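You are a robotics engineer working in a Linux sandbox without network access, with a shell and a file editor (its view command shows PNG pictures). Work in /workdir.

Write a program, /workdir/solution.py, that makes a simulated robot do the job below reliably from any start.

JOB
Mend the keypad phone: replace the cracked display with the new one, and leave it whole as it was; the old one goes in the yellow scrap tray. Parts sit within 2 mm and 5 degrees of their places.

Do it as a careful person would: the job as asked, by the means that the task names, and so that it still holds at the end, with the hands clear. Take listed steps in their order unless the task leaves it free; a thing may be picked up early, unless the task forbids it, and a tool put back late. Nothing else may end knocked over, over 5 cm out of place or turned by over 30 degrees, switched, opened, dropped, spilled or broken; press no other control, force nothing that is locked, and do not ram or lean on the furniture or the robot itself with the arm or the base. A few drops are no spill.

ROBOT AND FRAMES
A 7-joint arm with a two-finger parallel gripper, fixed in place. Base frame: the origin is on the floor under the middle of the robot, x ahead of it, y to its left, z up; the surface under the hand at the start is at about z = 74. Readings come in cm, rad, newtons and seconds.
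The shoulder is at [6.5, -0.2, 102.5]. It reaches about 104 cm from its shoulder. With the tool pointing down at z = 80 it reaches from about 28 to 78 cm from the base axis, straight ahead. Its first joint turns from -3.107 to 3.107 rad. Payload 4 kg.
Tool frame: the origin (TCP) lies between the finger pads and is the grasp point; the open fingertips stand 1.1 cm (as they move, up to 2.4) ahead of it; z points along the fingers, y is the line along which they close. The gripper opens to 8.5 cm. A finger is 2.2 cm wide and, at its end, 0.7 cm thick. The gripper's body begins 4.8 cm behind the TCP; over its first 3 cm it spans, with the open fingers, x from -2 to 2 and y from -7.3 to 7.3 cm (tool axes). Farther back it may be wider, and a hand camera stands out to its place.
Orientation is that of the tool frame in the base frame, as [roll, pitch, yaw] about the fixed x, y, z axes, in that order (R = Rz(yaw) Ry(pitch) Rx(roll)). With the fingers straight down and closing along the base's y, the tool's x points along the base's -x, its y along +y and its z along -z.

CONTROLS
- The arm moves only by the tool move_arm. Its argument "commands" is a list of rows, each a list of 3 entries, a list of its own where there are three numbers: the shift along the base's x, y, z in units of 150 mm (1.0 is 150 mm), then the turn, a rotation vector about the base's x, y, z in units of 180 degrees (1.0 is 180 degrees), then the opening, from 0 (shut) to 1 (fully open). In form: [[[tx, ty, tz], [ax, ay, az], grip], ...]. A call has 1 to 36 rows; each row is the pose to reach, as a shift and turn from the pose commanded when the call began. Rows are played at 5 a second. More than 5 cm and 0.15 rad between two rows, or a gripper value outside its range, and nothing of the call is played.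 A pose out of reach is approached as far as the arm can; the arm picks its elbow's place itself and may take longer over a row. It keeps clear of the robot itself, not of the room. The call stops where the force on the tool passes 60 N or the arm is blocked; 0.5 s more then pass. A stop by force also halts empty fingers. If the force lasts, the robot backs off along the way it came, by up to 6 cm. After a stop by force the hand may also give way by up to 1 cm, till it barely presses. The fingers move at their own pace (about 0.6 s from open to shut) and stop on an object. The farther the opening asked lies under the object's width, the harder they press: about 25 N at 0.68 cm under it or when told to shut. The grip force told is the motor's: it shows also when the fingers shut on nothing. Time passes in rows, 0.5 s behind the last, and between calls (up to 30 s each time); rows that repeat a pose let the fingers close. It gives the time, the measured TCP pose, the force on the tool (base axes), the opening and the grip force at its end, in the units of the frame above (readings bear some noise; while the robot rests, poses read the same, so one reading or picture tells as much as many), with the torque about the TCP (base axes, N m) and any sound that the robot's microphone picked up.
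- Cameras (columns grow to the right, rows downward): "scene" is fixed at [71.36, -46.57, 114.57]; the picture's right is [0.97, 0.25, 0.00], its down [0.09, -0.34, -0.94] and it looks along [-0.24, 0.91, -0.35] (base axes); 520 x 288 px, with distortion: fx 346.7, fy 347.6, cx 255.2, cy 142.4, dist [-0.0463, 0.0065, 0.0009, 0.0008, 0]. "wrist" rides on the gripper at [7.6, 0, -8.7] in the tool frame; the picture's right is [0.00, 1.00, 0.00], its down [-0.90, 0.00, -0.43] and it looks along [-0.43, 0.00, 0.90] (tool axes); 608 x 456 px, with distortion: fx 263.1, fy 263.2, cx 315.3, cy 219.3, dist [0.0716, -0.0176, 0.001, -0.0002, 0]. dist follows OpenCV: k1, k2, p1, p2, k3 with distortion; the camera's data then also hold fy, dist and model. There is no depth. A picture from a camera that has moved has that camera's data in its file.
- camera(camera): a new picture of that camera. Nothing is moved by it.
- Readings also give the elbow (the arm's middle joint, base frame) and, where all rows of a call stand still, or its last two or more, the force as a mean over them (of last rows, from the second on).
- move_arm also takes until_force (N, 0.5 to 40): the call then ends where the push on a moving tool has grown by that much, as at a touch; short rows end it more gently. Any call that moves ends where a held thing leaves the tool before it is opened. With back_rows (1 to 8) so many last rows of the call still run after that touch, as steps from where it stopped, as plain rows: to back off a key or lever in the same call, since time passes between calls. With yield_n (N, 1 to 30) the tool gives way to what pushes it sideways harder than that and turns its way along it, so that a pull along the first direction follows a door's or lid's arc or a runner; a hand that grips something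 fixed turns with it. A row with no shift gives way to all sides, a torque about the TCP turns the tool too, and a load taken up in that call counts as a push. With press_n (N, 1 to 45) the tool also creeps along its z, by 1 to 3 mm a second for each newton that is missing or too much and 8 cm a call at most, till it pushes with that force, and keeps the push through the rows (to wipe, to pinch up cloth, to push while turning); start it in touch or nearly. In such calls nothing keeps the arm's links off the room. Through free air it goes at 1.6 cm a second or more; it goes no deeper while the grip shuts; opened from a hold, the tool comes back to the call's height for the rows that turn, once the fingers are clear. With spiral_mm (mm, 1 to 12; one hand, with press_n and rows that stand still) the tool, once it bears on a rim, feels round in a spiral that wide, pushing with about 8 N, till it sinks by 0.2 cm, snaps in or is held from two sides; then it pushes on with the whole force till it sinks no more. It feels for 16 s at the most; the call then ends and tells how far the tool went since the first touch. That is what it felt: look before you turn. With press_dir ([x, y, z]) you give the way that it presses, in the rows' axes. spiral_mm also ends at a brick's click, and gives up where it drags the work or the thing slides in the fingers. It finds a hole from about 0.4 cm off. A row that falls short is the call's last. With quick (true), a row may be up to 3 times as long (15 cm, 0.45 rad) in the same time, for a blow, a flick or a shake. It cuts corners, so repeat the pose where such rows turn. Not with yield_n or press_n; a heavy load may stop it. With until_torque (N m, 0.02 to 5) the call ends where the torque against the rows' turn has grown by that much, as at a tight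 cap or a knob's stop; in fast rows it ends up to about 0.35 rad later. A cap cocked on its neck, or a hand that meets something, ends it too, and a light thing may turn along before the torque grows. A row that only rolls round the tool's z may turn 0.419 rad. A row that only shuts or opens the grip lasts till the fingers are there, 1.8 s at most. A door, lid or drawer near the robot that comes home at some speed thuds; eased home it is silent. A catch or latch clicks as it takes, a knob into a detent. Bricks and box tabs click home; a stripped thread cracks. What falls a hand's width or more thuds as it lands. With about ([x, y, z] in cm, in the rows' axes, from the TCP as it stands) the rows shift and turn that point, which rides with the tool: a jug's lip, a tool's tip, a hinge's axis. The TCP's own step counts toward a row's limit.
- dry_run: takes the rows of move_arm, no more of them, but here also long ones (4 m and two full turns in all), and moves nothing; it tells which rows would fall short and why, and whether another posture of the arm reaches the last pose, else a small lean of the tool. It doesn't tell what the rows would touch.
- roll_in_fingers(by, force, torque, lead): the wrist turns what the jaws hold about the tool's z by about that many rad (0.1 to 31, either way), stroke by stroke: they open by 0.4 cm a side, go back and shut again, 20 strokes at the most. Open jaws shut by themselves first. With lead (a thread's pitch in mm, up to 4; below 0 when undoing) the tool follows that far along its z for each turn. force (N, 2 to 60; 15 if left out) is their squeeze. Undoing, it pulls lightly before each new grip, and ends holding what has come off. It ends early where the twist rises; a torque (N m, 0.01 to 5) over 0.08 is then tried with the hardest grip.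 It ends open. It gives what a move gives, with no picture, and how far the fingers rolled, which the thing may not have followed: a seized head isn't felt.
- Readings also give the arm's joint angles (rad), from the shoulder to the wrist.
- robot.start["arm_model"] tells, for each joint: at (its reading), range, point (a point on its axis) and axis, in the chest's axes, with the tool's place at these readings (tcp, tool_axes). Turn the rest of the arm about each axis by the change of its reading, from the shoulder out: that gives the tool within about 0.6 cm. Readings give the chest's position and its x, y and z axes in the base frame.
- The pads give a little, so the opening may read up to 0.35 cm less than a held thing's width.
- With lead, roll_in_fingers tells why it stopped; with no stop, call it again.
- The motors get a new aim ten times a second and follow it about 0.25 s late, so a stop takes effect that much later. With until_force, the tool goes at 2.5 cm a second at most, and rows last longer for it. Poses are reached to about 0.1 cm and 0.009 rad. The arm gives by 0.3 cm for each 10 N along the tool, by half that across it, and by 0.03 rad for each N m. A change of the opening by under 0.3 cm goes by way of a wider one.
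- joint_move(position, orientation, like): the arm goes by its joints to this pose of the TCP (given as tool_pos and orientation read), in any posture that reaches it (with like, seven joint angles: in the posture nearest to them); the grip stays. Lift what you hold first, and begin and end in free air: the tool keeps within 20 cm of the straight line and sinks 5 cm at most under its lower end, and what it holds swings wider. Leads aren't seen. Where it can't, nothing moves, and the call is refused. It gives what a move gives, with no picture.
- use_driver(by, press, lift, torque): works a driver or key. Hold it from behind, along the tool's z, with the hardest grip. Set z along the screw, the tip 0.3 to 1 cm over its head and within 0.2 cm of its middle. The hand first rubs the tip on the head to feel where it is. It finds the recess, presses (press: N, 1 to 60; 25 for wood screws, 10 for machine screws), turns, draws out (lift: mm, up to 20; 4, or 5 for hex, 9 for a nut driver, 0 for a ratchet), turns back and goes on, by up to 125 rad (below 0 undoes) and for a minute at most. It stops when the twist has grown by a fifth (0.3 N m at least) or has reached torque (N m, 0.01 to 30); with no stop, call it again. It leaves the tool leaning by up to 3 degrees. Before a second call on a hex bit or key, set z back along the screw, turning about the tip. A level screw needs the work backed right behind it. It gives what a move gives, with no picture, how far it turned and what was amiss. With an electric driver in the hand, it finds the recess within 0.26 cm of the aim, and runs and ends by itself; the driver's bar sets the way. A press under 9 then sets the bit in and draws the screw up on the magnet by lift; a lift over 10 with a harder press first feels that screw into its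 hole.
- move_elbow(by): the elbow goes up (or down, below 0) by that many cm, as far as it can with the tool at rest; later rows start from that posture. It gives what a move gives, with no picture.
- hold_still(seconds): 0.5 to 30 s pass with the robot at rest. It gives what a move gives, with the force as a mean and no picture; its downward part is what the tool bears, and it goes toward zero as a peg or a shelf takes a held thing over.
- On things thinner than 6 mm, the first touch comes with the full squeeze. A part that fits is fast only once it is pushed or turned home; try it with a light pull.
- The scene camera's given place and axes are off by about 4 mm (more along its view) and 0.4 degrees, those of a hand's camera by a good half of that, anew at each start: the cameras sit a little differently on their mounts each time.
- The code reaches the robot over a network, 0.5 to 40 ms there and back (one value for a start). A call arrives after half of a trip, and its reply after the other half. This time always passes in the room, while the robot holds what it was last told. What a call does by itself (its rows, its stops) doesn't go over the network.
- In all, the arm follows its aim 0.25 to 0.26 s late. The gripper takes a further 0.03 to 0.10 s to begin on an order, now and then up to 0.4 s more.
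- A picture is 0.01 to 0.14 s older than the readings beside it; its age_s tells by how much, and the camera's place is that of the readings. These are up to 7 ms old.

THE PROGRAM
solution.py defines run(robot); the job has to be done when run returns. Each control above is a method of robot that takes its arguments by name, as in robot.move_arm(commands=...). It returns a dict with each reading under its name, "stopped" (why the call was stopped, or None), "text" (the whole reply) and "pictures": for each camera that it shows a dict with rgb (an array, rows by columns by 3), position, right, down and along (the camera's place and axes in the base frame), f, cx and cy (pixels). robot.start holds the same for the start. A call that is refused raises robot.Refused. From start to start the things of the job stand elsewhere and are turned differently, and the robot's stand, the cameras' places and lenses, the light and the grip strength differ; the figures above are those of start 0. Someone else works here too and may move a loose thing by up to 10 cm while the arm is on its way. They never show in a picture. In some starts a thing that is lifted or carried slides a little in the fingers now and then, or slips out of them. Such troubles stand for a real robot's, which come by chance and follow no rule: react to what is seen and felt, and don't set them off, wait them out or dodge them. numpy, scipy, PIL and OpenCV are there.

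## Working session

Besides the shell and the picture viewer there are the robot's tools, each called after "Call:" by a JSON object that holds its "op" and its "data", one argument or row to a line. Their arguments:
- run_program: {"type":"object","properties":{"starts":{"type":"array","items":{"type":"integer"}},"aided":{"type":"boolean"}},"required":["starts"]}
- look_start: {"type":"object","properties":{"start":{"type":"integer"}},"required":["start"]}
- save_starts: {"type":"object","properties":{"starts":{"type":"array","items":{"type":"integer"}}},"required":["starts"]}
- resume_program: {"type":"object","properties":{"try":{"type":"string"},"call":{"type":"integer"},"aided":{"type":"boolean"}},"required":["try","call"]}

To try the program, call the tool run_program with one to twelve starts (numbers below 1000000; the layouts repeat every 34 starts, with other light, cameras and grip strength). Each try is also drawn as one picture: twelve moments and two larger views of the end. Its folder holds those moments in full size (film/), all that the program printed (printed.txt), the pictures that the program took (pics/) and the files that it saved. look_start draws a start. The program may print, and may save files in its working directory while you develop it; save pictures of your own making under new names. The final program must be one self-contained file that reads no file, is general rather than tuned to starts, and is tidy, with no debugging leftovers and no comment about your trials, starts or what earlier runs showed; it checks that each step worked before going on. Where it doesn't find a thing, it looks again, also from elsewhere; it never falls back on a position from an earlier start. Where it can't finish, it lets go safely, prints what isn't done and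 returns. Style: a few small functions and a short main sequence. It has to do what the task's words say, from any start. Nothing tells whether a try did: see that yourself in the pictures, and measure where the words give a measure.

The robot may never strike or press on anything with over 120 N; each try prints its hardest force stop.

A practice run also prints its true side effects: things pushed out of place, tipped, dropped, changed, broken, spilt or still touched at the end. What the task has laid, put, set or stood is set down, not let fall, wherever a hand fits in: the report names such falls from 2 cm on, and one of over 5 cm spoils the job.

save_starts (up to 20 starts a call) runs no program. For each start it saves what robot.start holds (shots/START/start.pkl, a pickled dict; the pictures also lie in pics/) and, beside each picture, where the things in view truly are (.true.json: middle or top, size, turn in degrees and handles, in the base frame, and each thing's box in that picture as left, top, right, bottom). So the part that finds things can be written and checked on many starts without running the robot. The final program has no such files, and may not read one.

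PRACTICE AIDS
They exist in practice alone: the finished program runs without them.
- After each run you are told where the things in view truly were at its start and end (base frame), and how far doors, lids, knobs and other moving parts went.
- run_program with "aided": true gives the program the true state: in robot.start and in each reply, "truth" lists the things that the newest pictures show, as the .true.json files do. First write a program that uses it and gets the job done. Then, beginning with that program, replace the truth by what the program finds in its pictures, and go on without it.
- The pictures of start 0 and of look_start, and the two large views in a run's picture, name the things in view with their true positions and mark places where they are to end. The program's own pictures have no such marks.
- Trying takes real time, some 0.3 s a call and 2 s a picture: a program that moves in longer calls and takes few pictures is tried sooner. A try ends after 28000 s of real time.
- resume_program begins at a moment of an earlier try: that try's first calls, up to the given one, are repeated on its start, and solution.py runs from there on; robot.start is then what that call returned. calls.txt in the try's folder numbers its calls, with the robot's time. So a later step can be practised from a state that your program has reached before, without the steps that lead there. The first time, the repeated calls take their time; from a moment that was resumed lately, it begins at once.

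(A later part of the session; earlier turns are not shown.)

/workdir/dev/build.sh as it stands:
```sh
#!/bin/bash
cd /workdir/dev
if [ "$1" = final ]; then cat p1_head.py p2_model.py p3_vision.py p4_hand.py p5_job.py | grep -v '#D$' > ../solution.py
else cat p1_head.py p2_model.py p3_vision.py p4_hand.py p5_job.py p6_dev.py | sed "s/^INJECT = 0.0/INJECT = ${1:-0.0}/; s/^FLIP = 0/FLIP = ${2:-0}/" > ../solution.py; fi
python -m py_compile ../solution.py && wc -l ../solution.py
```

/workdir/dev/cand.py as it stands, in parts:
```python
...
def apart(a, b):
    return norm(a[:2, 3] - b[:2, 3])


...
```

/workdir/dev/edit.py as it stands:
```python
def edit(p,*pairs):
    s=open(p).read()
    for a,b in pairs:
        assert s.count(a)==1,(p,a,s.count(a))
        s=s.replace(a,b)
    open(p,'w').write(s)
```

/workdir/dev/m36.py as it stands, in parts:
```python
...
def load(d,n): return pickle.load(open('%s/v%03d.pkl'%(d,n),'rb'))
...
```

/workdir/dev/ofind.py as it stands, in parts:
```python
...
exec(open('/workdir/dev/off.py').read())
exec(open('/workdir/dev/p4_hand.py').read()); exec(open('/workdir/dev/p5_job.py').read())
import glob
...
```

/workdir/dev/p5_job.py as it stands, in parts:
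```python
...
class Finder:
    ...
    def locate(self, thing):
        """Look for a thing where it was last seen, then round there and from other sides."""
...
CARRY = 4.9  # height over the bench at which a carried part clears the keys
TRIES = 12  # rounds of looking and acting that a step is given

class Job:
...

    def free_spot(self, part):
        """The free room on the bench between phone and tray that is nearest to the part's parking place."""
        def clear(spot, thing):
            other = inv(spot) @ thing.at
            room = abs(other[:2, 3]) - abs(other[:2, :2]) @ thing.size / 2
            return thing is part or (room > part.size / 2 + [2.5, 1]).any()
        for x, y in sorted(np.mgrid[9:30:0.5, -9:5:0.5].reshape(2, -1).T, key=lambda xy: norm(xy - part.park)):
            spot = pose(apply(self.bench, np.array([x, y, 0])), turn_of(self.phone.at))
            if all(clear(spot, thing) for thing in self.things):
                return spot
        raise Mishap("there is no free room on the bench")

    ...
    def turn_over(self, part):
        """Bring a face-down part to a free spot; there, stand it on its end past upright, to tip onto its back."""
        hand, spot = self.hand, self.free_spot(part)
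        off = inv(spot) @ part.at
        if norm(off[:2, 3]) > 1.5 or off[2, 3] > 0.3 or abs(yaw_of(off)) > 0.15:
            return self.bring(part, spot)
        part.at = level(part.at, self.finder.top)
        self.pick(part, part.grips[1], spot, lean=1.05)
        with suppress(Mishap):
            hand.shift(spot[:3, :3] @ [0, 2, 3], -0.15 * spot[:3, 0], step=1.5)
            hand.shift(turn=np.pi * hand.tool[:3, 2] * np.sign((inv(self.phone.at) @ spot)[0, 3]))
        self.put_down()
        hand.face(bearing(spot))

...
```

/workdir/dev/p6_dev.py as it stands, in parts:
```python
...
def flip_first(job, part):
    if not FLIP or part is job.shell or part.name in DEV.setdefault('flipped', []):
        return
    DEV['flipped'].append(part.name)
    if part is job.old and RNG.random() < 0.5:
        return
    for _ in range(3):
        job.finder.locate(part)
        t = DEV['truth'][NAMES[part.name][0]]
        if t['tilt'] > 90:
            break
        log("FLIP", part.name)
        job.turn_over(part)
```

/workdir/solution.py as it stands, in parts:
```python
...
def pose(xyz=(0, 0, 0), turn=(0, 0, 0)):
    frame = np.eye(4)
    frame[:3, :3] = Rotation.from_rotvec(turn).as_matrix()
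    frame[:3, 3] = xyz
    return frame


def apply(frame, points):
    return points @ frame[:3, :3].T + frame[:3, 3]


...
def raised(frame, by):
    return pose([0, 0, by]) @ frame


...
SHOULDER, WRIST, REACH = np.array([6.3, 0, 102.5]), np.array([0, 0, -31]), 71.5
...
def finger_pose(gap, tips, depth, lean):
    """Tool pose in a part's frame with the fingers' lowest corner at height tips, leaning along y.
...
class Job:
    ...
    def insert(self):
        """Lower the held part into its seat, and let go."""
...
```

```bash
cd /workdir; for s in 74 81 83; do echo == $s; grep -n -B8 -A14 "out of reach" runs/029_start$s/log.txt | cut -c1-220; done
```

```text
== 74
125-#416 sight phone 17 1 0.74 rel [-0.01 -0.    0.  ] [0.  0.  0.1] ERR [ 0.01  0.07 -0.01] yaw 0.0 tilt 0
126-#416 sight new display 17 2 1.00 rel [0.02 2.42 3.83] [ 0.  0. -0.] ERR [-0.04  0.02  0.02] yaw 0.0 tilt 0
127-#416 sight new display 17 2 1.00 rel [0.02 2.42 3.83] [ 0.  0. -0.] ERR [-0.04  0.02  0.02] yaw 0.0 tilt 0
128-#416 OFF new display [0.02 0.02 0.01] [ 0.    0.   -0.01]
129-#422 sight retainer 17 2 1.00 rel [11.05 -4.05 -0.03] [ 0.   0.  -0.3] ERR [ 0.03 -0.01 -0.04] yaw -0.2 tilt 0
130-#422 sight retainer 17 2 1.00 rel [11.05 -4.05 -0.03] [ 0.   0.  -0.3] ERR [ 0.03 -0.01 -0.04] yaw -0.2 tilt 0
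131-#422 FLIP retainer
132-#422 pick retainer lean 1.05 grip 1
133:   #424 ['out of reach, approached as far as the arm can: row 7 (row 7: joint 4 at its end (1 is at the shoulder); short by 0.2 cm and 0.052 rad)']
134:#424 MISHAP a pose is out of reach
135-#432 sight phone 17 1 0.75 rel [0.01 0.   0.  ] [0. 0. 0.] ERR [ 0.01  0.07 -0.01] yaw 0.1 tilt 0
136-#432 sight phone 17 1 0.75 rel [0.01 0.   0.  ] [0. 0. 0.] ERR [ 0.01  0.07 -0.01] yaw 0.1 tilt 0
137-#438 sight retainer 17 2 0.99 rel [11.04 -4.03  0.04] [ 0.   0.  -0.3] ERR [0.03 0.01 0.03] yaw -0.2 tilt 0
138-#438 sight retainer 17 2 0.99 rel [11.04 -4.03  0.04] [ 0.   0.  -0.3] ERR [0.03 0.01 0.03] yaw -0.2 tilt 0
139-#438 OFF retainer [11.04 -6.43 -3.55] [ 0.    0.   -0.26]
140-#438 pick retainer lean 0.00 grip 0
141-#446 stays retainer 0.93 0.56 rel [11.02 -3.99  0.04] [ 0.   0.  -0.3] ERR [0.01 0.05 0.03] yaw -0.3 tilt 0
142-#449 gripped 4.19 23.20 [0.33 0.14 0.07] [-0.04 -0.04  0.07]
143-#454 stays phone 0.66 rel [ 0.01 -0.05  0.  ] [0. 0. 0.] ERR [ 0.02  0.02 -0.01] yaw 0.1 tilt 0
144-#454 held retainer 0.79 [-0.05 -0.08 -0.02] [0.4 0.1 0.1] rel [0.01 2.42 5.05] [0.3 0.1 0.2] ERR [ 0.02 -0.06 -0.06] yaw 0.3 tilt 0
145-   #461 ['heard: snap']
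146-#464 lowered -0.03 [-1.07 -1.67  7.68] snap [ 0.06 -0.02  0.03]
147-#477 sight phone 17 1 0.75 rel [0.01 0.01 0.  ] [ 0.  0. -0.] ERR [ 0.03  0.08 -0.01] yaw 0.1 tilt 0
148-#477 sight phone 17 1 0.75 rel [0.01 0.01 0.  ] [ 0.  0. -0.] ERR [ 0.03  0.08 -0.01] yaw 0.1 tilt 0
== 81
88-#276 sight phone 17 1 0.75 rel [ 0.02 -0.    0.  ] [ 0.   0.  -0.1] ERR [ 0.    0.04 -0.  ] yaw -0.1 tilt 0
89-#276 sight new display 17 2 1.00 rel [-0.01  2.4   3.85] [0.  0.  0.2] ERR [ 0.06 -0.03  0.04] yaw 0.2 tilt 0
90-#276 sight new display 17 2 1.00 rel [-0.01  2.4   3.85] [0.  0.  0.2] ERR [ 0.06 -0.03  0.04] yaw 0.2 tilt 0
91-#276 OFF new display [-0.01 -0.    0.03] [0.   0.   0.21]
92-#282 sight retainer 17 2 1.00 rel [10.92 -4.12 -0.04] [0.  0.  0.3] ERR [ 0.03  0.01 -0.04] yaw 0.3 tilt 0
93-#282 sight retainer 17 2 1.00 rel [10.92 -4.12 -0.04] [0.  0.  0.3] ERR [ 0.03  0.01 -0.04] yaw 0.3 tilt 0
94-#282 FLIP retainer
95-#282 pick retainer lean 1.05 grip 1
96:   #283 ['out of reach, approached as far as the arm can: row 7 (row 7: joint 4 at its end (1 is at the shoulder); short by 0.2 cm and 0.052 rad)']
97:#283 MISHAP a pose is out of reach
98-#291 sight phone 17 1 0.75 rel [-0.01  0.01  0.  ] [0.  0.  0.1] ERR [-0.01  0.05 -0.  ] yaw -0.0 tilt 0
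99-#291 sight phone 17 1 0.75 rel [-0.01  0.01  0.  ] [0.  0.  0.1] ERR [-0.01  0.05 -0.  ] yaw -0.0 tilt 0
100-#298 sight retainer 17 2 1.00 rel [10.91 -4.11  0.02] [0.  0.  0.2] ERR [0.01 0.04 0.01] yaw 0.2 tilt 0
101-#298 sight retainer 17 2 1.00 rel [10.91 -4.11  0.02] [0.  0.  0.2] ERR [0.01 0.04 0.01] yaw 0.2 tilt 0
102-#298 OFF retainer [10.91 -6.51 -3.57] [0.   0.   0.23]
103-#298 pick retainer lean 0.00 grip 0
104-#303 stays retainer 0.90 0.56 rel [10.91 -4.1   0.02] [0.  0.  0.1] ERR [0.01 0.05 0.01] yaw 0.1 tilt 0
105-#305 gripped 4.17 37.40 [0.28 0.15 0.7 ] [ 0.02 -0.   -0.02]
106-#310 stays phone 0.70 rel [-0.   -0.04  0.  ] [0.  0.  0.1] ERR [-0.02  0.01 -0.  ] yaw 0.1 tilt 0
107-#310 held retainer 0.92 [ 0.03 -0.1  -0.02] [-0.7  0.2  0.2] rel [0.08 2.2  4.93] [-0.6  0.3  0.2] ERR [-0.   -0.09  0.02] yaw 0.2 tilt 0
108-   #319 ['heard: snap']
109-#323 lowered 0.00 [-1.8  -1.65  7.79] snap [ 0.05 -0.   -0.  ]
110-#336 sight phone 17 1 0.75 rel [0.01 0.01 0.  ] [0. 0. 0.] ERR [-0.    0.06 -0.  ] yaw 0.0 tilt 0
111-#336 sight phone 17 1 0.75 rel [0.01 0.01 0.  ] [0. 0. 0.] ERR [-0.    0.06 -0.  ] yaw 0.0 tilt 0
== 83
88-#293 sight phone 17 1 0.70 rel [ 0.02 -0.01  0.  ] [0. 0. 0.] ERR [-0.01  0.13 -0.04] yaw -0.3 tilt 0
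89-#293 sight new display 17 2 1.00 rel [0.03 2.45 3.84] [ 0.   0.  -0.2] ERR [ 0.03  0.03 -0.  ] yaw -0.4 tilt 0
90-#293 sight new display 17 2 1.00 rel [0.03 2.45 3.84] [ 0.   0.  -0.2] ERR [ 0.03  0.03 -0.  ] yaw -0.4 tilt 0
91-#293 OFF new display [0.03 0.05 0.02] [ 0.    0.   -0.17]
92-#299 sight retainer 17 2 0.95 rel [10.99 -3.97 -0.03] [ 0.   0.  -0.2] ERR [ 0.01 -0.   -0.07] yaw 0.5 tilt 0
93-#299 sight retainer 17 2 0.95 rel [10.99 -3.97 -0.03] [ 0.   0.  -0.2] ERR [ 0.01 -0.   -0.07] yaw 0.5 tilt 0
94-#299 FLIP retainer
95-#299 pick retainer lean 1.05 grip 1
96:   #300 ['out of reach, approached as far as the arm can: row 8 (row 8: joint 4 at its end (1 is at the shoulder); short by 0.6 cm and 0.14 rad)']
97:#300 MISHAP a pose is out of reach
98-#308 sight phone 17 1 0.69 rel [-0.01  0.03  0.  ] [0. 0. 0.] ERR [-0.02  0.15 -0.04] yaw -0.2 tilt 0
99-#308 sight phone 17 1 0.69 rel [-0.01  0.03  0.  ] [0. 0. 0.] ERR [-0.02  0.15 -0.04] yaw -0.2 tilt 0
100-#315 sight retainer 17 28 0.93 rel [11.   -3.97 -0.  ] [ 0.   0.  -0.3] ERR [ 0.01  0.02 -0.05] yaw 0.4 tilt 0
101-#315 sight retainer 17 28 0.93 rel [11.   -3.97 -0.  ] [ 0.   0.  -0.3] ERR [ 0.01  0.02 -0.05] yaw 0.4 tilt 0
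102-#315 OFF retainer [11.   -6.37 -3.59] [ 0.    0.   -0.34]
103-#315 pick retainer lean 0.00 grip 0
104-#322 stays retainer 0.98 0.60 rel [10.96 -3.97 -0.  ] [ 0.   0.  -0.2] ERR [-0.03  0.03 -0.05] yaw 0.6 tilt 0
105-#325 gripped 4.16 18.70 [-0.18 -0.1  -0.09] [ 0.05 -0.03  0.06]
106-#330 stays phone 0.66 rel [-0.   -0.03  0.  ] [0.  0.  0.2] ERR [-0.02  0.12 -0.04] yaw -0.1 tilt 0
107-#330 held retainer 0.84 [ 0.05 -0.08  0.02] [ 0.2 -0.  -0.5] rel [-0.02  2.35  4.77] [ 0.2 -0.  -0.3] ERR [-0.02 -0.04 -0.08] yaw 0.5 tilt 0
108-   #340 ['heard: snap']
109-#344 lowered -0.03 [-1.11 -1.54  7.84] snap [-0.05 -0.01  0.03]
110-#356 sight phone 17 1 0.70 rel [-0.01 -0.02  0.  ] [0. 0. 0.] ERR [-0.02  0.13 -0.04] yaw -0.2 tilt 0
111-#356 sight phone 17 1 0.70 rel [-0.01 -0.02  0.  ] [0. 0. 0.] ERR [-0.02  0.13 -0.04] yaw -0.2 tilt 0
```

```bash
cd /workdir; for s in 74 81 83; do echo == $s; grep -B3 -A1 "out of reach" runs/029_start$s/moves.txt | cut -c1-200; done; python - <<'E'
import pickle,glob
d=pickle.load(open(sorted(glob.glob('shots/*/start.pkl'))[0],'rb'))
print(d['arm_model'])
E
ls shots | tr '\n' ' '; cat lay.py
```

```text
== 74
420 551.2 [13.85 -4.69  6.83] [-0.1 -0.  -3. ] F [-0.3 -0.4  0.1] gap 8.53 [43.24 29.34 81.91] elbow [29.0, 12.66, 135.2] j7 -0.108 
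421 552.1 [13.85 -4.69  6.8 ] [-0.  -0.1 -3. ] F [ 0.  -0.1 -0. ] gap 8.53 [43.24 29.34 81.88] elbow [29.0, 12.67, 135.32] j7 -0.11 
423 553.0 [13.85 -4.66  6.92] [-0.  -0.1 -3. ] F [ 0.4  0.3 -0.5] gap 8.53 [43.26 29.36 82.  ] elbow [29.0, 12.55, 135.37] j7 -0.11 
424 555.3 [11.8  -4.89  6.61] [43.8 -0.1 -1.3] F [ 0.  -0.5 -0.2] gap 5.2 [40.63 29.65 82.08] elbow [27.5, 14.49, 135.74] j7 0.044 ['out of reach, approached as far as the arm can: row 7 (row 7: joint
425 556.8 [11.8  -5.02  6.75] [43.8 -0.1 -1.3] F [-0.   0.   0.3] gap 6.16 [40.63 29.65 82.08] elbow [27.5, 14.49, 135.74] j7 0.042 
== 81
278 381.2 [ 7.89 -6.53  6.93] [22.9  0.7  3.3] F [ 0.1 -0.3  0.1] gap 8.49 [33.9  35.41 81.94] elbow [18.3, 16.44, 139.42] j7 -0.279 
280 382.5 [13.94 -4.12  6.94] [0.1 0.2 3.2] F [0.  1.1 0.5] gap 8.49 [40.16 33.15 82.04] elbow [27.71, 14.95, 135.53] j7 -0.089 
281 383.4 [13.95 -4.14  6.91] [0.1 0.1 3.2] F [0.2 0.  0. ] gap 8.49 [40.15 33.13 82.01] elbow [27.55, 15.06, 135.17] j7 -0.091 
283 385.9 [11.74 -4.77  6.58] [43.8 -0.2  1.1] F [-1.9  0.4  0.6] gap 5.23 [37.15 33.24 82.06] elbow [25.1, 17.37, 135.53] j7 0.096 ['out of reach, approached as far as the arm can: row 7 (row 7: join
284 387.5 [11.71 -4.94  6.72] [43.9  0.3  0.9] F [-0.1  0.1  0.2] gap 6.25 [37.12 33.24 82.04] elbow [25.29, 17.41, 135.38] j7 0.087 
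== 83
295 409.4 [ 8.34 -6.92  7.13] [22.9  1.8  9. ] F [-0.   0.2  0.2] gap 8.51 [30.39 38.36 82.09] elbow [16.26, 17.74, 139.1] j7 -0.305 
297 410.9 [13.97 -3.62  6.95] [-0.1  0.2  9.3] F [0.3 0.9 0.1] gap 8.51 [36.95 37.03 82.  ] elbow [26.16, 17.62, 134.95] j7 -0.079 
298 411.8 [13.98 -3.62  6.94] [-0.1  0.1  9.3] F [-0.1 -0.   0.1] gap 8.51 [36.95 37.02 81.99] elbow [25.81, 17.63, 135.0] j7 -0.08 
300 414.6 [11.71 -4.51  6.49] [45.6 -0.3  2. ] F [-0.4 -0.3 -1.1] gap 5.19 [33.69 36.96 81.89] elbow [18.09, 23.69, 134.94] j7 -0.08 ['out of reach, approached as far as the arm can: row 8 (row 8: joi
301 416.2 [11.71 -4.66  6.64] [45.6 -0.2  2. ] F [-0.3  0.1  0.1] gap 6.2 [33.69 36.96 81.89] elbow [18.09, 23.69, 134.94] j7 -0.082 
{'at': [1.2535, 0.35395, -0.00733, 1.58738, 0.00262, 1.20009, 1.88007], 'range': [[-3.05433, 3.05433], [-2.19911, 2.19911], [-3.05433, 3.05433], [0.03491, 2.53073], [-3.05433, 3.05433], [-2.04204, 2.04204], [-3.05433, 3.05433]], 'point': [[6.0, 0.0, -12.84], [6.51, -0.17, 0.0], [9.39, 6.56, 19.73], [11.06, 13.68, 39.47], [16.37, 32.38, 31.92], [19.36, 41.79, 28.09], [19.34, 41.8, 11.34]], 'axis': [[0.0, 0.0, 1.0], [-0.9501, 0.312, 0.0], [-0.1081, -0.3293, -0.938], [-0.9522, 0.3054, 0.0026], [-0.2838, -0.8879, 0.3622], [-0.9525, 0.3045, 0.0], [0.0, -0.0001, 1.0]], 'slides': [False, False, False, False, False, False, False], 'tcp': [19.34, 41.8, -2.86], 'tool_axes': [[-1.0, 0.0, 0.0], [0.0, 1.0, 0.0001], [0.0, 0.0001, -1.0]]}
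0 1 10 11 12 13 14 15 16 17 18 19 2 20 21 22 23 24 25 26 27 28 29 3 30 31 32 33 4 5 6 7 8 9 import json,pickle,numpy as np
for s in range(34):
    T={}
    for c in('scene','wrist'):
        for t in json.load(open(f'shots/{s}/pics/000_{c}.true.json'))['things']:
            T.setdefault(t['name'],t); 
            if 'box' in t: T[t['name']].setdefault('in',[]); T[t['name']]['in'].append(c[0])
    d=pickle.load(open(f'shots/{s}/start.pkl','rb'))
    def f(n):
        t=T.get(n)
        if not t: return '--'
        return f"{t.get('centre',t.get('top'))} {t['yaw']:.0f} {''.join(t.get('in',''))}"
    print(s,d['tool_pos'],np.round(d['orientation'],2),'| shell',f('red front shell'),'| new',f('new display'),'| scrap',f('scrap'))
    print('     ',[ (n,T[n].get('size')) for n in T if n not in('scrap','yellow test plug','blue test plug','purple test plug','test speaker')] if s<3 else sorted(set(T)-{'scrap','new display','phone keypad','red front shell','cracked display','display rest','clamped keypad phone'}))
```

```bash
cd /workdir; cat > dev/m41.py <<'E'
import json,pickle,numpy as np,sys
sys.path.insert(0,'.')
from solution import *
for s in range(34):
    T={}
    for c in('scene','wrist'):
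        for t in json.load(open(f'shots/{s}/pics/000_{c}.true.json'))['things']:
            T.setdefault(t['name'],t)
    sh=T['red front shell']; tr=T.get('yellow scrap tray') or T.get('scrap')
    ph=pose([*sh['centre'][:2],74.5],[0,0,np.radians(sh['yaw'])])
    if ph[:2,1]@(ph[:2,3]-SHOULDER[:2])<0: ph=ph@pose(turn=[0,0,np.pi])
    c=tr.get('centre',tr.get('top'))
    side=np.sign(apply(inv(ph),np.array(c))[0])
    out=[]
    for park,size in(((11,-4),4.2),((11,2.5),4.2)):
        spot=ph@pose([side*park[0],park[1],0])
        tool=spot@pose([0,-1.3,0])@finger_pose(4.2,0.12,0.54,1.05)
        hi=raised(tool,82.5-tool[2,3])
        out+=[norm(spot[:2,3]-SHOULDER[:2]),norm(apply(tool,WRIST)-SHOULDER),norm(apply(hi,WRIST)-SHOULDER)]
    print(s,side,np.round(out,1), sh['yaw'], {n:np.round(apply(inv(ph),np.array(t.get('centre',t.get('top'))))[:2]*[side,1],0).tolist() for n,t in T.items() if n not in ('red front shell','phone keypad','cracked display','clamped keypad phone','display retainer','new display')} if s<6 else '')
E
python dev/m41.py
```

```text
0 1.0 [53.  26.1 24.4 59.5 32.  30.6] -45.0 {'scrap': [39.0, 0.0], 'yellow test plug': [-28.0, -15.0], 'blue test plug': [-28.0, -11.0], 'purple test plug': [-27.0, -8.0], 'display rest': [-15.0, -0.0], 'test speaker': [-35.0, 3.0]}
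1 1.0 [63.  35.2 34.  69.4 41.3 40.3] -45.0 {'scrap': [39.0, 0.0], 'yellow test plug': [-28.0, -15.0], 'display rest': [-13.0, -4.0], 'blue test plug': [-28.0, -11.0], 'purple test plug': [-27.0, -8.0]}
2 1.0 [57.6 29.8 28.3 64.1 35.9 34.7] -45.0 {'scrap': [39.0, 0.0], 'yellow scrap tray': [39.0, 0.0], 'repair leaflet': [18.0, 22.0]}
3 1.0 [57.6 29.8 28.3 64.1 35.9 34.7] -45.0 {'scrap': [39.0, 0.0], 'yellow scrap tray': [39.0, 0.0]}
4 1.0 [62.6 34.5 33.2 69.1 40.7 39.6] -45.0 {'scrap': [39.0, 0.0]}
5 1.0 [47.6 20.8 18.6 54.1 26.6 24.9] -45.0 {'scrap': [39.0, 0.0], 'display rest': [-16.0, -10.0], 'repair leaflet': [16.0, 25.0]}
6 1.0 [47.6 20.8 18.6 54.1 26.6 24.9] -45.0 
7 1.0 [47.6 20.8 18.6 54.1 26.6 24.9] -45.0 
8 1.0 [63.  35.2 34.  69.4 41.3 40.3] -45.0 
9 1.0 [57.6 29.8 28.3 64.1 35.9 34.7] -45.0 
10 1.0 [52.6 25.2 23.4 59.1 31.2 29.8] -45.0 
11 1.0 [57.6 29.8 28.3 64.1 35.9 34.7] -45.0 
12 1.0 [62.6 34.5 33.2 69.1 40.7 39.6] -45.0 
13 1.0 [47.6 20.8 18.6 54.1 26.6 24.9] -45.0 
14 1.0 [52.6 25.2 23.4 59.1 31.2 29.8] -45.0 
15 1.0 [48.1 21.9 19.8 54.6 27.5 25.8] -45.0 
16 1.0 [58.9 32.2 30.8 65.2 37.9 36.8] -45.0 
17 1.0 [57.6 29.8 28.3 64.1 35.9 34.7] -45.0 
18 1.0 [63.  35.2 34.  69.4 41.3 40.3] -45.0 
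19 1.0 [53.  26.1 24.4 59.5 31.9 30.5] -45.0 
20 1.0 [47.6 20.8 18.6 54.1 26.6 24.9] -45.0 
21 1.0 [63.8 36.6 35.4 70.1 42.5 41.5] -45.0 
22 1.0 [58.1 30.7 29.2 64.5 36.7 35.5] -45.0 
23 1.0 [63.  35.2 34.  69.4 41.3 40.3] -45.0 
24 1.0 [52.6 25.2 23.4 59.1 31.2 29.8] -45.0 
25 1.0 [48.1 21.9 19.8 54.6 27.5 25.8] -45.0 
26 1.0 [52.6 25.2 23.4 59.1 31.2 29.8] -45.0 
27 1.0 [57.6 29.8 28.3 64.1 35.9 34.7] -45.0 
28 1.0 [58.1 30.7 29.2 64.5 36.7 35.5] -45.0 
29 1.0 [48.1 21.9 19.8 54.6 27.5 25.8] -45.0 
30 1.0 [52.6 25.2 23.4 59.1 31.2 29.8] -45.0 
31 1.0 [62.6 34.5 33.2 69.1 40.7 39.6] -45.0 
32 1.0 [57.6 29.8 28.3 64.1 35.9 34.7] -45.0 
33 1.0 [48.1 22.  19.9 54.6 27.5 25.9] -45.0 
```

```bash
cd /workdir; python - <<'E'
import sys; sys.path.insert(0,'dev')
from edit import edit
edit('dev/p5_job.py',
 ('''TRIES = 12  # rounds''','''LEANING_ROOM = 55  # least distance from the shoulder at which the hand can lean far enough to turn a part over
TRIES = 12  # rounds'''),
 ('''    def free_spot(self, part):
        """The free room on the bench between phone and tray that is nearest to the part's parking place."""''',
  '''    def free_spot(self, part, distance=0):
        """The free room nearest to the part's parking place that is at least so far from the shoulder."""'''),
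 ('''            if all(clear(spot, thing) for thing in self.things):''',
  '''            if apart(spot, pose(SHOULDER)) > distance and all(clear(spot, thing) for thing in self.things):'''),
 ('''hand, spot = self.hand, self.free_spot(part)''','''hand, spot = self.hand, self.free_spot(part, LEANING_ROOM)'''))
edit('dev/p6_dev.py', ('for _ in range(3):\n        job.finder.locate(part)','for _ in range(4):\n        job.finder.locate(part)'))
E
bash dev/build.sh 0 1
```

```text
1019 ../solution.py
```

Call:
{"op": "run_program", "data": {
  "starts": [74,81,83,78,97],
  "aided": true
}}

```text
start 74: the program ran to its end; ended at 818 s after 593 calls; force stops 0; side effects: none; picture: runs/030_start74/film.png
truly, at the start (base frame, cm): new display middle [24.9, 59.3, 75.5], turned -32.0 degrees; phone keypad middle [34.8, 40.5, 78.1], turned -45.0 degrees; red front shell middle [36.8, 42.4, 77.9], turned -45.0 degrees; cracked display middle [38.5, 44.1, 78.0], turned -45.0 degrees; scrap top [64.3, 14.9, 74.4], turned -45.0 degrees; yellow test plug middle [6.8, 51.5, 74.6], turned 45.0 degrees; blue test plug middle [9.0, 54.4, 74.6], turned 45.0 degrees; purple test plug middle [11.9, 56.4, 74.5], turned 45.0 degrees; test speaker middle [13.4, 69.3, 78.5], turned -45.0 degrees; display rest middle [24.9, 59.3, 74.6], turned -32.0 degrees; clamped keypad phone middle [36.7, 42.4, 76.0], turned -45.0 degrees
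truly, at the end (base frame, cm): new display middle [38.5, 44.1, 78.0], turned -45.0 degrees; phone keypad middle [34.8, 40.5, 78.1], turned -45.0 degrees; red front shell middle [36.8, 42.4, 77.9], turned -45.0 degrees; cracked display middle [64.3, 14.8, 74.6], turned -45.0 degrees; scrap top [64.3, 14.9, 74.4], turned -45.0 degrees; clamped keypad phone middle [36.7, 42.4, 76.0], turned -45.0 degrees; display rest middle [24.9, 59.3, 74.6], turned -32.0 degrees; repair leaflet middle [62.0, 45.9, 87.3], turned -43.0 degrees; purple test plug middle [11.9, 56.4, 74.5], turned 45.0 degrees; blue test plug middle [9.0, 54.4, 74.6], turned 45.0 degrees; yellow test plug middle [6.8, 51.5, 74.6], turned 45.0 degrees; test speaker middle [13.4, 69.3, 78.5], turned -45.0 degrees; yellow scrap tray middle [64.3, 14.9, 75.2], turned -45.0 degrees
The phone is mended.

start 81: the program ran to its end; ended at 762 s after 571 calls; force stops 0; side effects: none; picture: runs/030_start81/film.png
truly, at the start (base frame, cm): new display middle [21.0, 54.6, 75.5], turned -10.0 degrees; phone keypad middle [31.3, 44.0, 78.1], turned -45.0 degrees; red front shell middle [33.2, 46.0, 77.9], turned -45.0 degrees; cracked display middle [34.9, 47.7, 78.0], turned -45.0 degrees; scrap top [60.8, 18.4, 74.4], turned -45.0 degrees; display rest middle [21.0, 54.6, 74.6], turned -10.0 degrees; yellow test plug middle [3.3, 55.1, 74.6], turned 45.0 degrees; blue test plug middle [5.4, 57.9, 74.6], turned 45.0 degrees; purple test plug middle [8.4, 59.9, 74.5], turned 45.0 degrees; clamped keypad phone middle [33.2, 45.9, 76.0], turned -45.0 degrees; test speaker middle [9.9, 72.8, 78.5], turned -45.0 degrees
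truly, at the end (base frame, cm): new display middle [34.9, 47.6, 78.0], turned -45.0 degrees; phone keypad middle [31.2, 44.0, 78.1], turned -45.0 degrees; display retainer middle [34.9, 47.7, 77.9], turned -45.0 degrees; red front shell middle [33.2, 46.0, 77.9], turned -45.0 degrees; cracked display middle [60.7, 18.4, 74.6], turned -45.0 degrees; scrap top [60.8, 18.4, 74.4], turned -45.0 degrees; clamped keypad phone middle [33.2, 45.9, 76.0], turned -45.0 degrees; display rest middle [21.0, 54.6, 74.6], turned -10.0 degrees; repair leaflet middle [60.1, 50.4, 87.3], turned -48.0 degrees; purple test plug middle [8.4, 59.9, 74.5], turned 45.0 degrees; blue test plug middle [5.4, 57.9, 74.6], turned 45.0 degrees; yellow test plug middle [3.3, 55.1, 74.6], turned 45.0 degrees; test speaker middle [9.9, 72.8, 78.5], turned -45.0 degrees; yellow scrap tray middle [60.8, 18.4, 75.2], turned -45.0 degrees; stock carton of fuses middle [40.5, 87.5, 77.3], turned -41.0 degrees
Mishap: the new display has moved
The phone is mended.

start 83: the program ran to its end; ended at 1172 s after 795 calls; force stops 0; side effects: none; picture: runs/030_start83/film.png
truly, at the start (base frame, cm): new display middle [20.6, 63.9, 75.5], turned -68.0 degrees; phone keypad middle [27.7, 47.5, 78.1], turned -45.0 degrees; red front shell middle [29.7, 49.5, 77.9], turned -45.0 degrees; cracked display middle [31.4, 51.2, 78.0], turned -45.0 degrees; scrap top [57.3, 21.9, 74.4], turned -45.0 degrees; yellow scrap tray middle [57.3, 21.9, 75.2], turned -45.0 degrees; repair leaflet middle [62.8, 50.5, 87.3], turned -42.0 degrees; clamped keypad phone middle [29.6, 49.4, 76.0], turned -45.0 degrees
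truly, at the end (base frame, cm): new display middle [31.4, 51.2, 78.0], turned -45.0 degrees; phone keypad middle [27.7, 47.5, 78.1], turned -45.0 degrees; display retainer middle [31.4, 51.2, 77.9], turned -45.0 degrees; red front shell middle [29.7, 49.5, 77.9], turned -45.0 degrees; cracked display middle [57.0, 22.0, 74.6], turned 134.0 degrees; scrap top [57.3, 21.9, 74.4], turned -45.0 degrees; clamped keypad phone middle [29.6, 49.4, 76.0], turned -45.0 degrees; display rest middle [20.6, 63.9, 74.6], turned -68.0 degrees; purple test plug middle [4.9, 63.4, 74.5], turned 45.0 degrees; repair leaflet middle [62.8, 50.5, 87.3], turned -42.0 degrees; blue test plug middle [1.9, 61.4, 74.6], turned 45.0 degrees; yellow test plug middle [-0.2, 58.6, 74.6], turned 45.0 degrees; test speaker middle [6.3, 76.4, 78.5], turned -45.0 degrees; stock carton of wick middle [41.6, 86.3, 78.2], turned -47.0 degrees; yellow scrap tray middle [57.3, 21.9, 75.2], turned -45.0 degrees; stock carton of fuses middle [37.0, 91.0, 77.3], turned -41.0 degrees
Mishap: the new display has moved
Mishap: the fingers missed the new display
Mishap: the fingers missed the new display
Mishap: the fingers missed the retainer
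Mishap: the hand was stopped in row 3: the held thing left the tool
The phone is mended.

start 78: the program ran to its end; ended at 707 s after 511 calls; force stops 0; side effects: none; picture: runs/030_start78/film.png
truly, at the start (base frame, cm): new display middle [20.8, 51.6, 75.5], turned -42.0 degrees; phone keypad middle [38.3, 44.0, 78.1], turned -45.0 degrees; red front shell middle [40.3, 46.0, 77.9], turned -45.0 degrees; cracked display middle [42.0, 47.7, 78.0], turned -45.0 degrees; scrap top [67.9, 18.4, 74.4], turned -45.0 degrees; clamped keypad phone middle [40.2, 45.9, 76.0], turned -45.0 degrees; display rest middle [20.8, 51.6, 74.6], turned -42.0 degrees; yellow test plug middle [10.4, 55.1, 74.6], turned 45.0 degrees; purple test plug middle [15.5, 59.9, 74.5], turned 45.0 degrees; blue test plug middle [12.5, 57.9, 74.6], turned 45.0 degrees
truly, at the end (base frame, cm): new display middle [41.9, 47.7, 78.0], turned -45.0 degrees; phone keypad middle [38.3, 44.0, 78.1], turned -45.0 degrees; red front shell middle [40.3, 46.0, 77.9], turned -45.0 degrees; cracked display middle [67.9, 18.3, 74.6], turned -45.0 degrees; scrap top [67.9, 18.4, 74.4], turned -45.0 degrees; clamped keypad phone middle [40.2, 45.9, 76.0], turned -45.0 degrees; display rest middle [20.8, 51.6, 74.6], turned -42.0 degrees; repair leaflet middle [64.3, 56.2, 87.3], turned -41.0 degrees; purple test plug middle [15.5, 59.9, 74.5], turned 45.0 degrees; blue test plug middle [12.5, 57.9, 74.6], turned 45.0 degrees; yellow test plug middle [10.4, 55.1, 74.6], turned 45.0 degrees; test speaker middle [17.0, 72.8, 78.5], turned -45.0 degrees; yellow scrap tray middle [67.9, 18.4, 75.2], turned -45.0 degrees
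The phone is mended.

start 97: the program ran to its end; ended at 1038 s after 738 calls; force stops 0; side effects: none; picture: runs/030_start97/film.png
truly, at the start (base frame, cm): new display middle [18.1, 57.4, 75.5], turned -23.0 degrees; phone keypad middle [27.7, 47.5, 78.1], turned -45.0 degrees; red front shell middle [29.7, 49.5, 77.9], turned -45.0 degrees; cracked display middle [31.4, 51.2, 78.0], turned -45.0 degrees; scrap top [57.3, 21.9, 74.4], turned -45.0 degrees; display rest middle [18.1, 57.4, 74.6], turned -23.0 degrees; clamped keypad phone middle [29.6, 49.4, 76.0], turned -45.0 degrees; yellow test plug middle [-0.2, 58.6, 74.6], turned 45.0 degrees; blue test plug middle [1.9, 61.4, 74.6], turned 45.0 degrees; purple test plug middle [4.9, 63.4, 74.5], turned 45.0 degrees; test speaker middle [6.4, 76.4, 78.5], turned -45.0 degrees
truly, at the end (base frame, cm): new display middle [31.3, 51.1, 78.0], turned -45.0 degrees; phone keypad middle [27.6, 47.5, 78.1], turned -45.0 degrees; red front shell middle [29.6, 49.5, 77.9], turned -45.0 degrees; cracked display middle [57.2, 21.7, 74.6], turned 135.0 degrees; scrap top [57.3, 21.9, 74.4], turned -45.0 degrees; clamped keypad phone middle [29.5, 49.4, 76.0], turned -45.0 degrees; display rest middle [18.1, 57.4, 74.6], turned -23.0 degrees; repair leaflet middle [53.7, 60.1, 87.3], turned -41.0 degrees; purple test plug middle [4.9, 63.4, 74.5], turned 45.0 degrees; blue test plug middle [1.9, 61.4, 74.6], turned 45.0 degrees; yellow test plug middle [-0.2, 58.6, 74.6], turned 45.0 degrees; test speaker middle [6.4, 76.4, 78.5], turned -45.0 degrees; yellow scrap tray middle [57.3, 21.9, 75.2], turned -45.0 degrees; stock carton of fuses middle [37.0, 91.0, 77.3], turned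 -41.0 degrees
Mishap: the cracked display has moved
Mishap: the fingers missed the retainer
The phone is mended.
```

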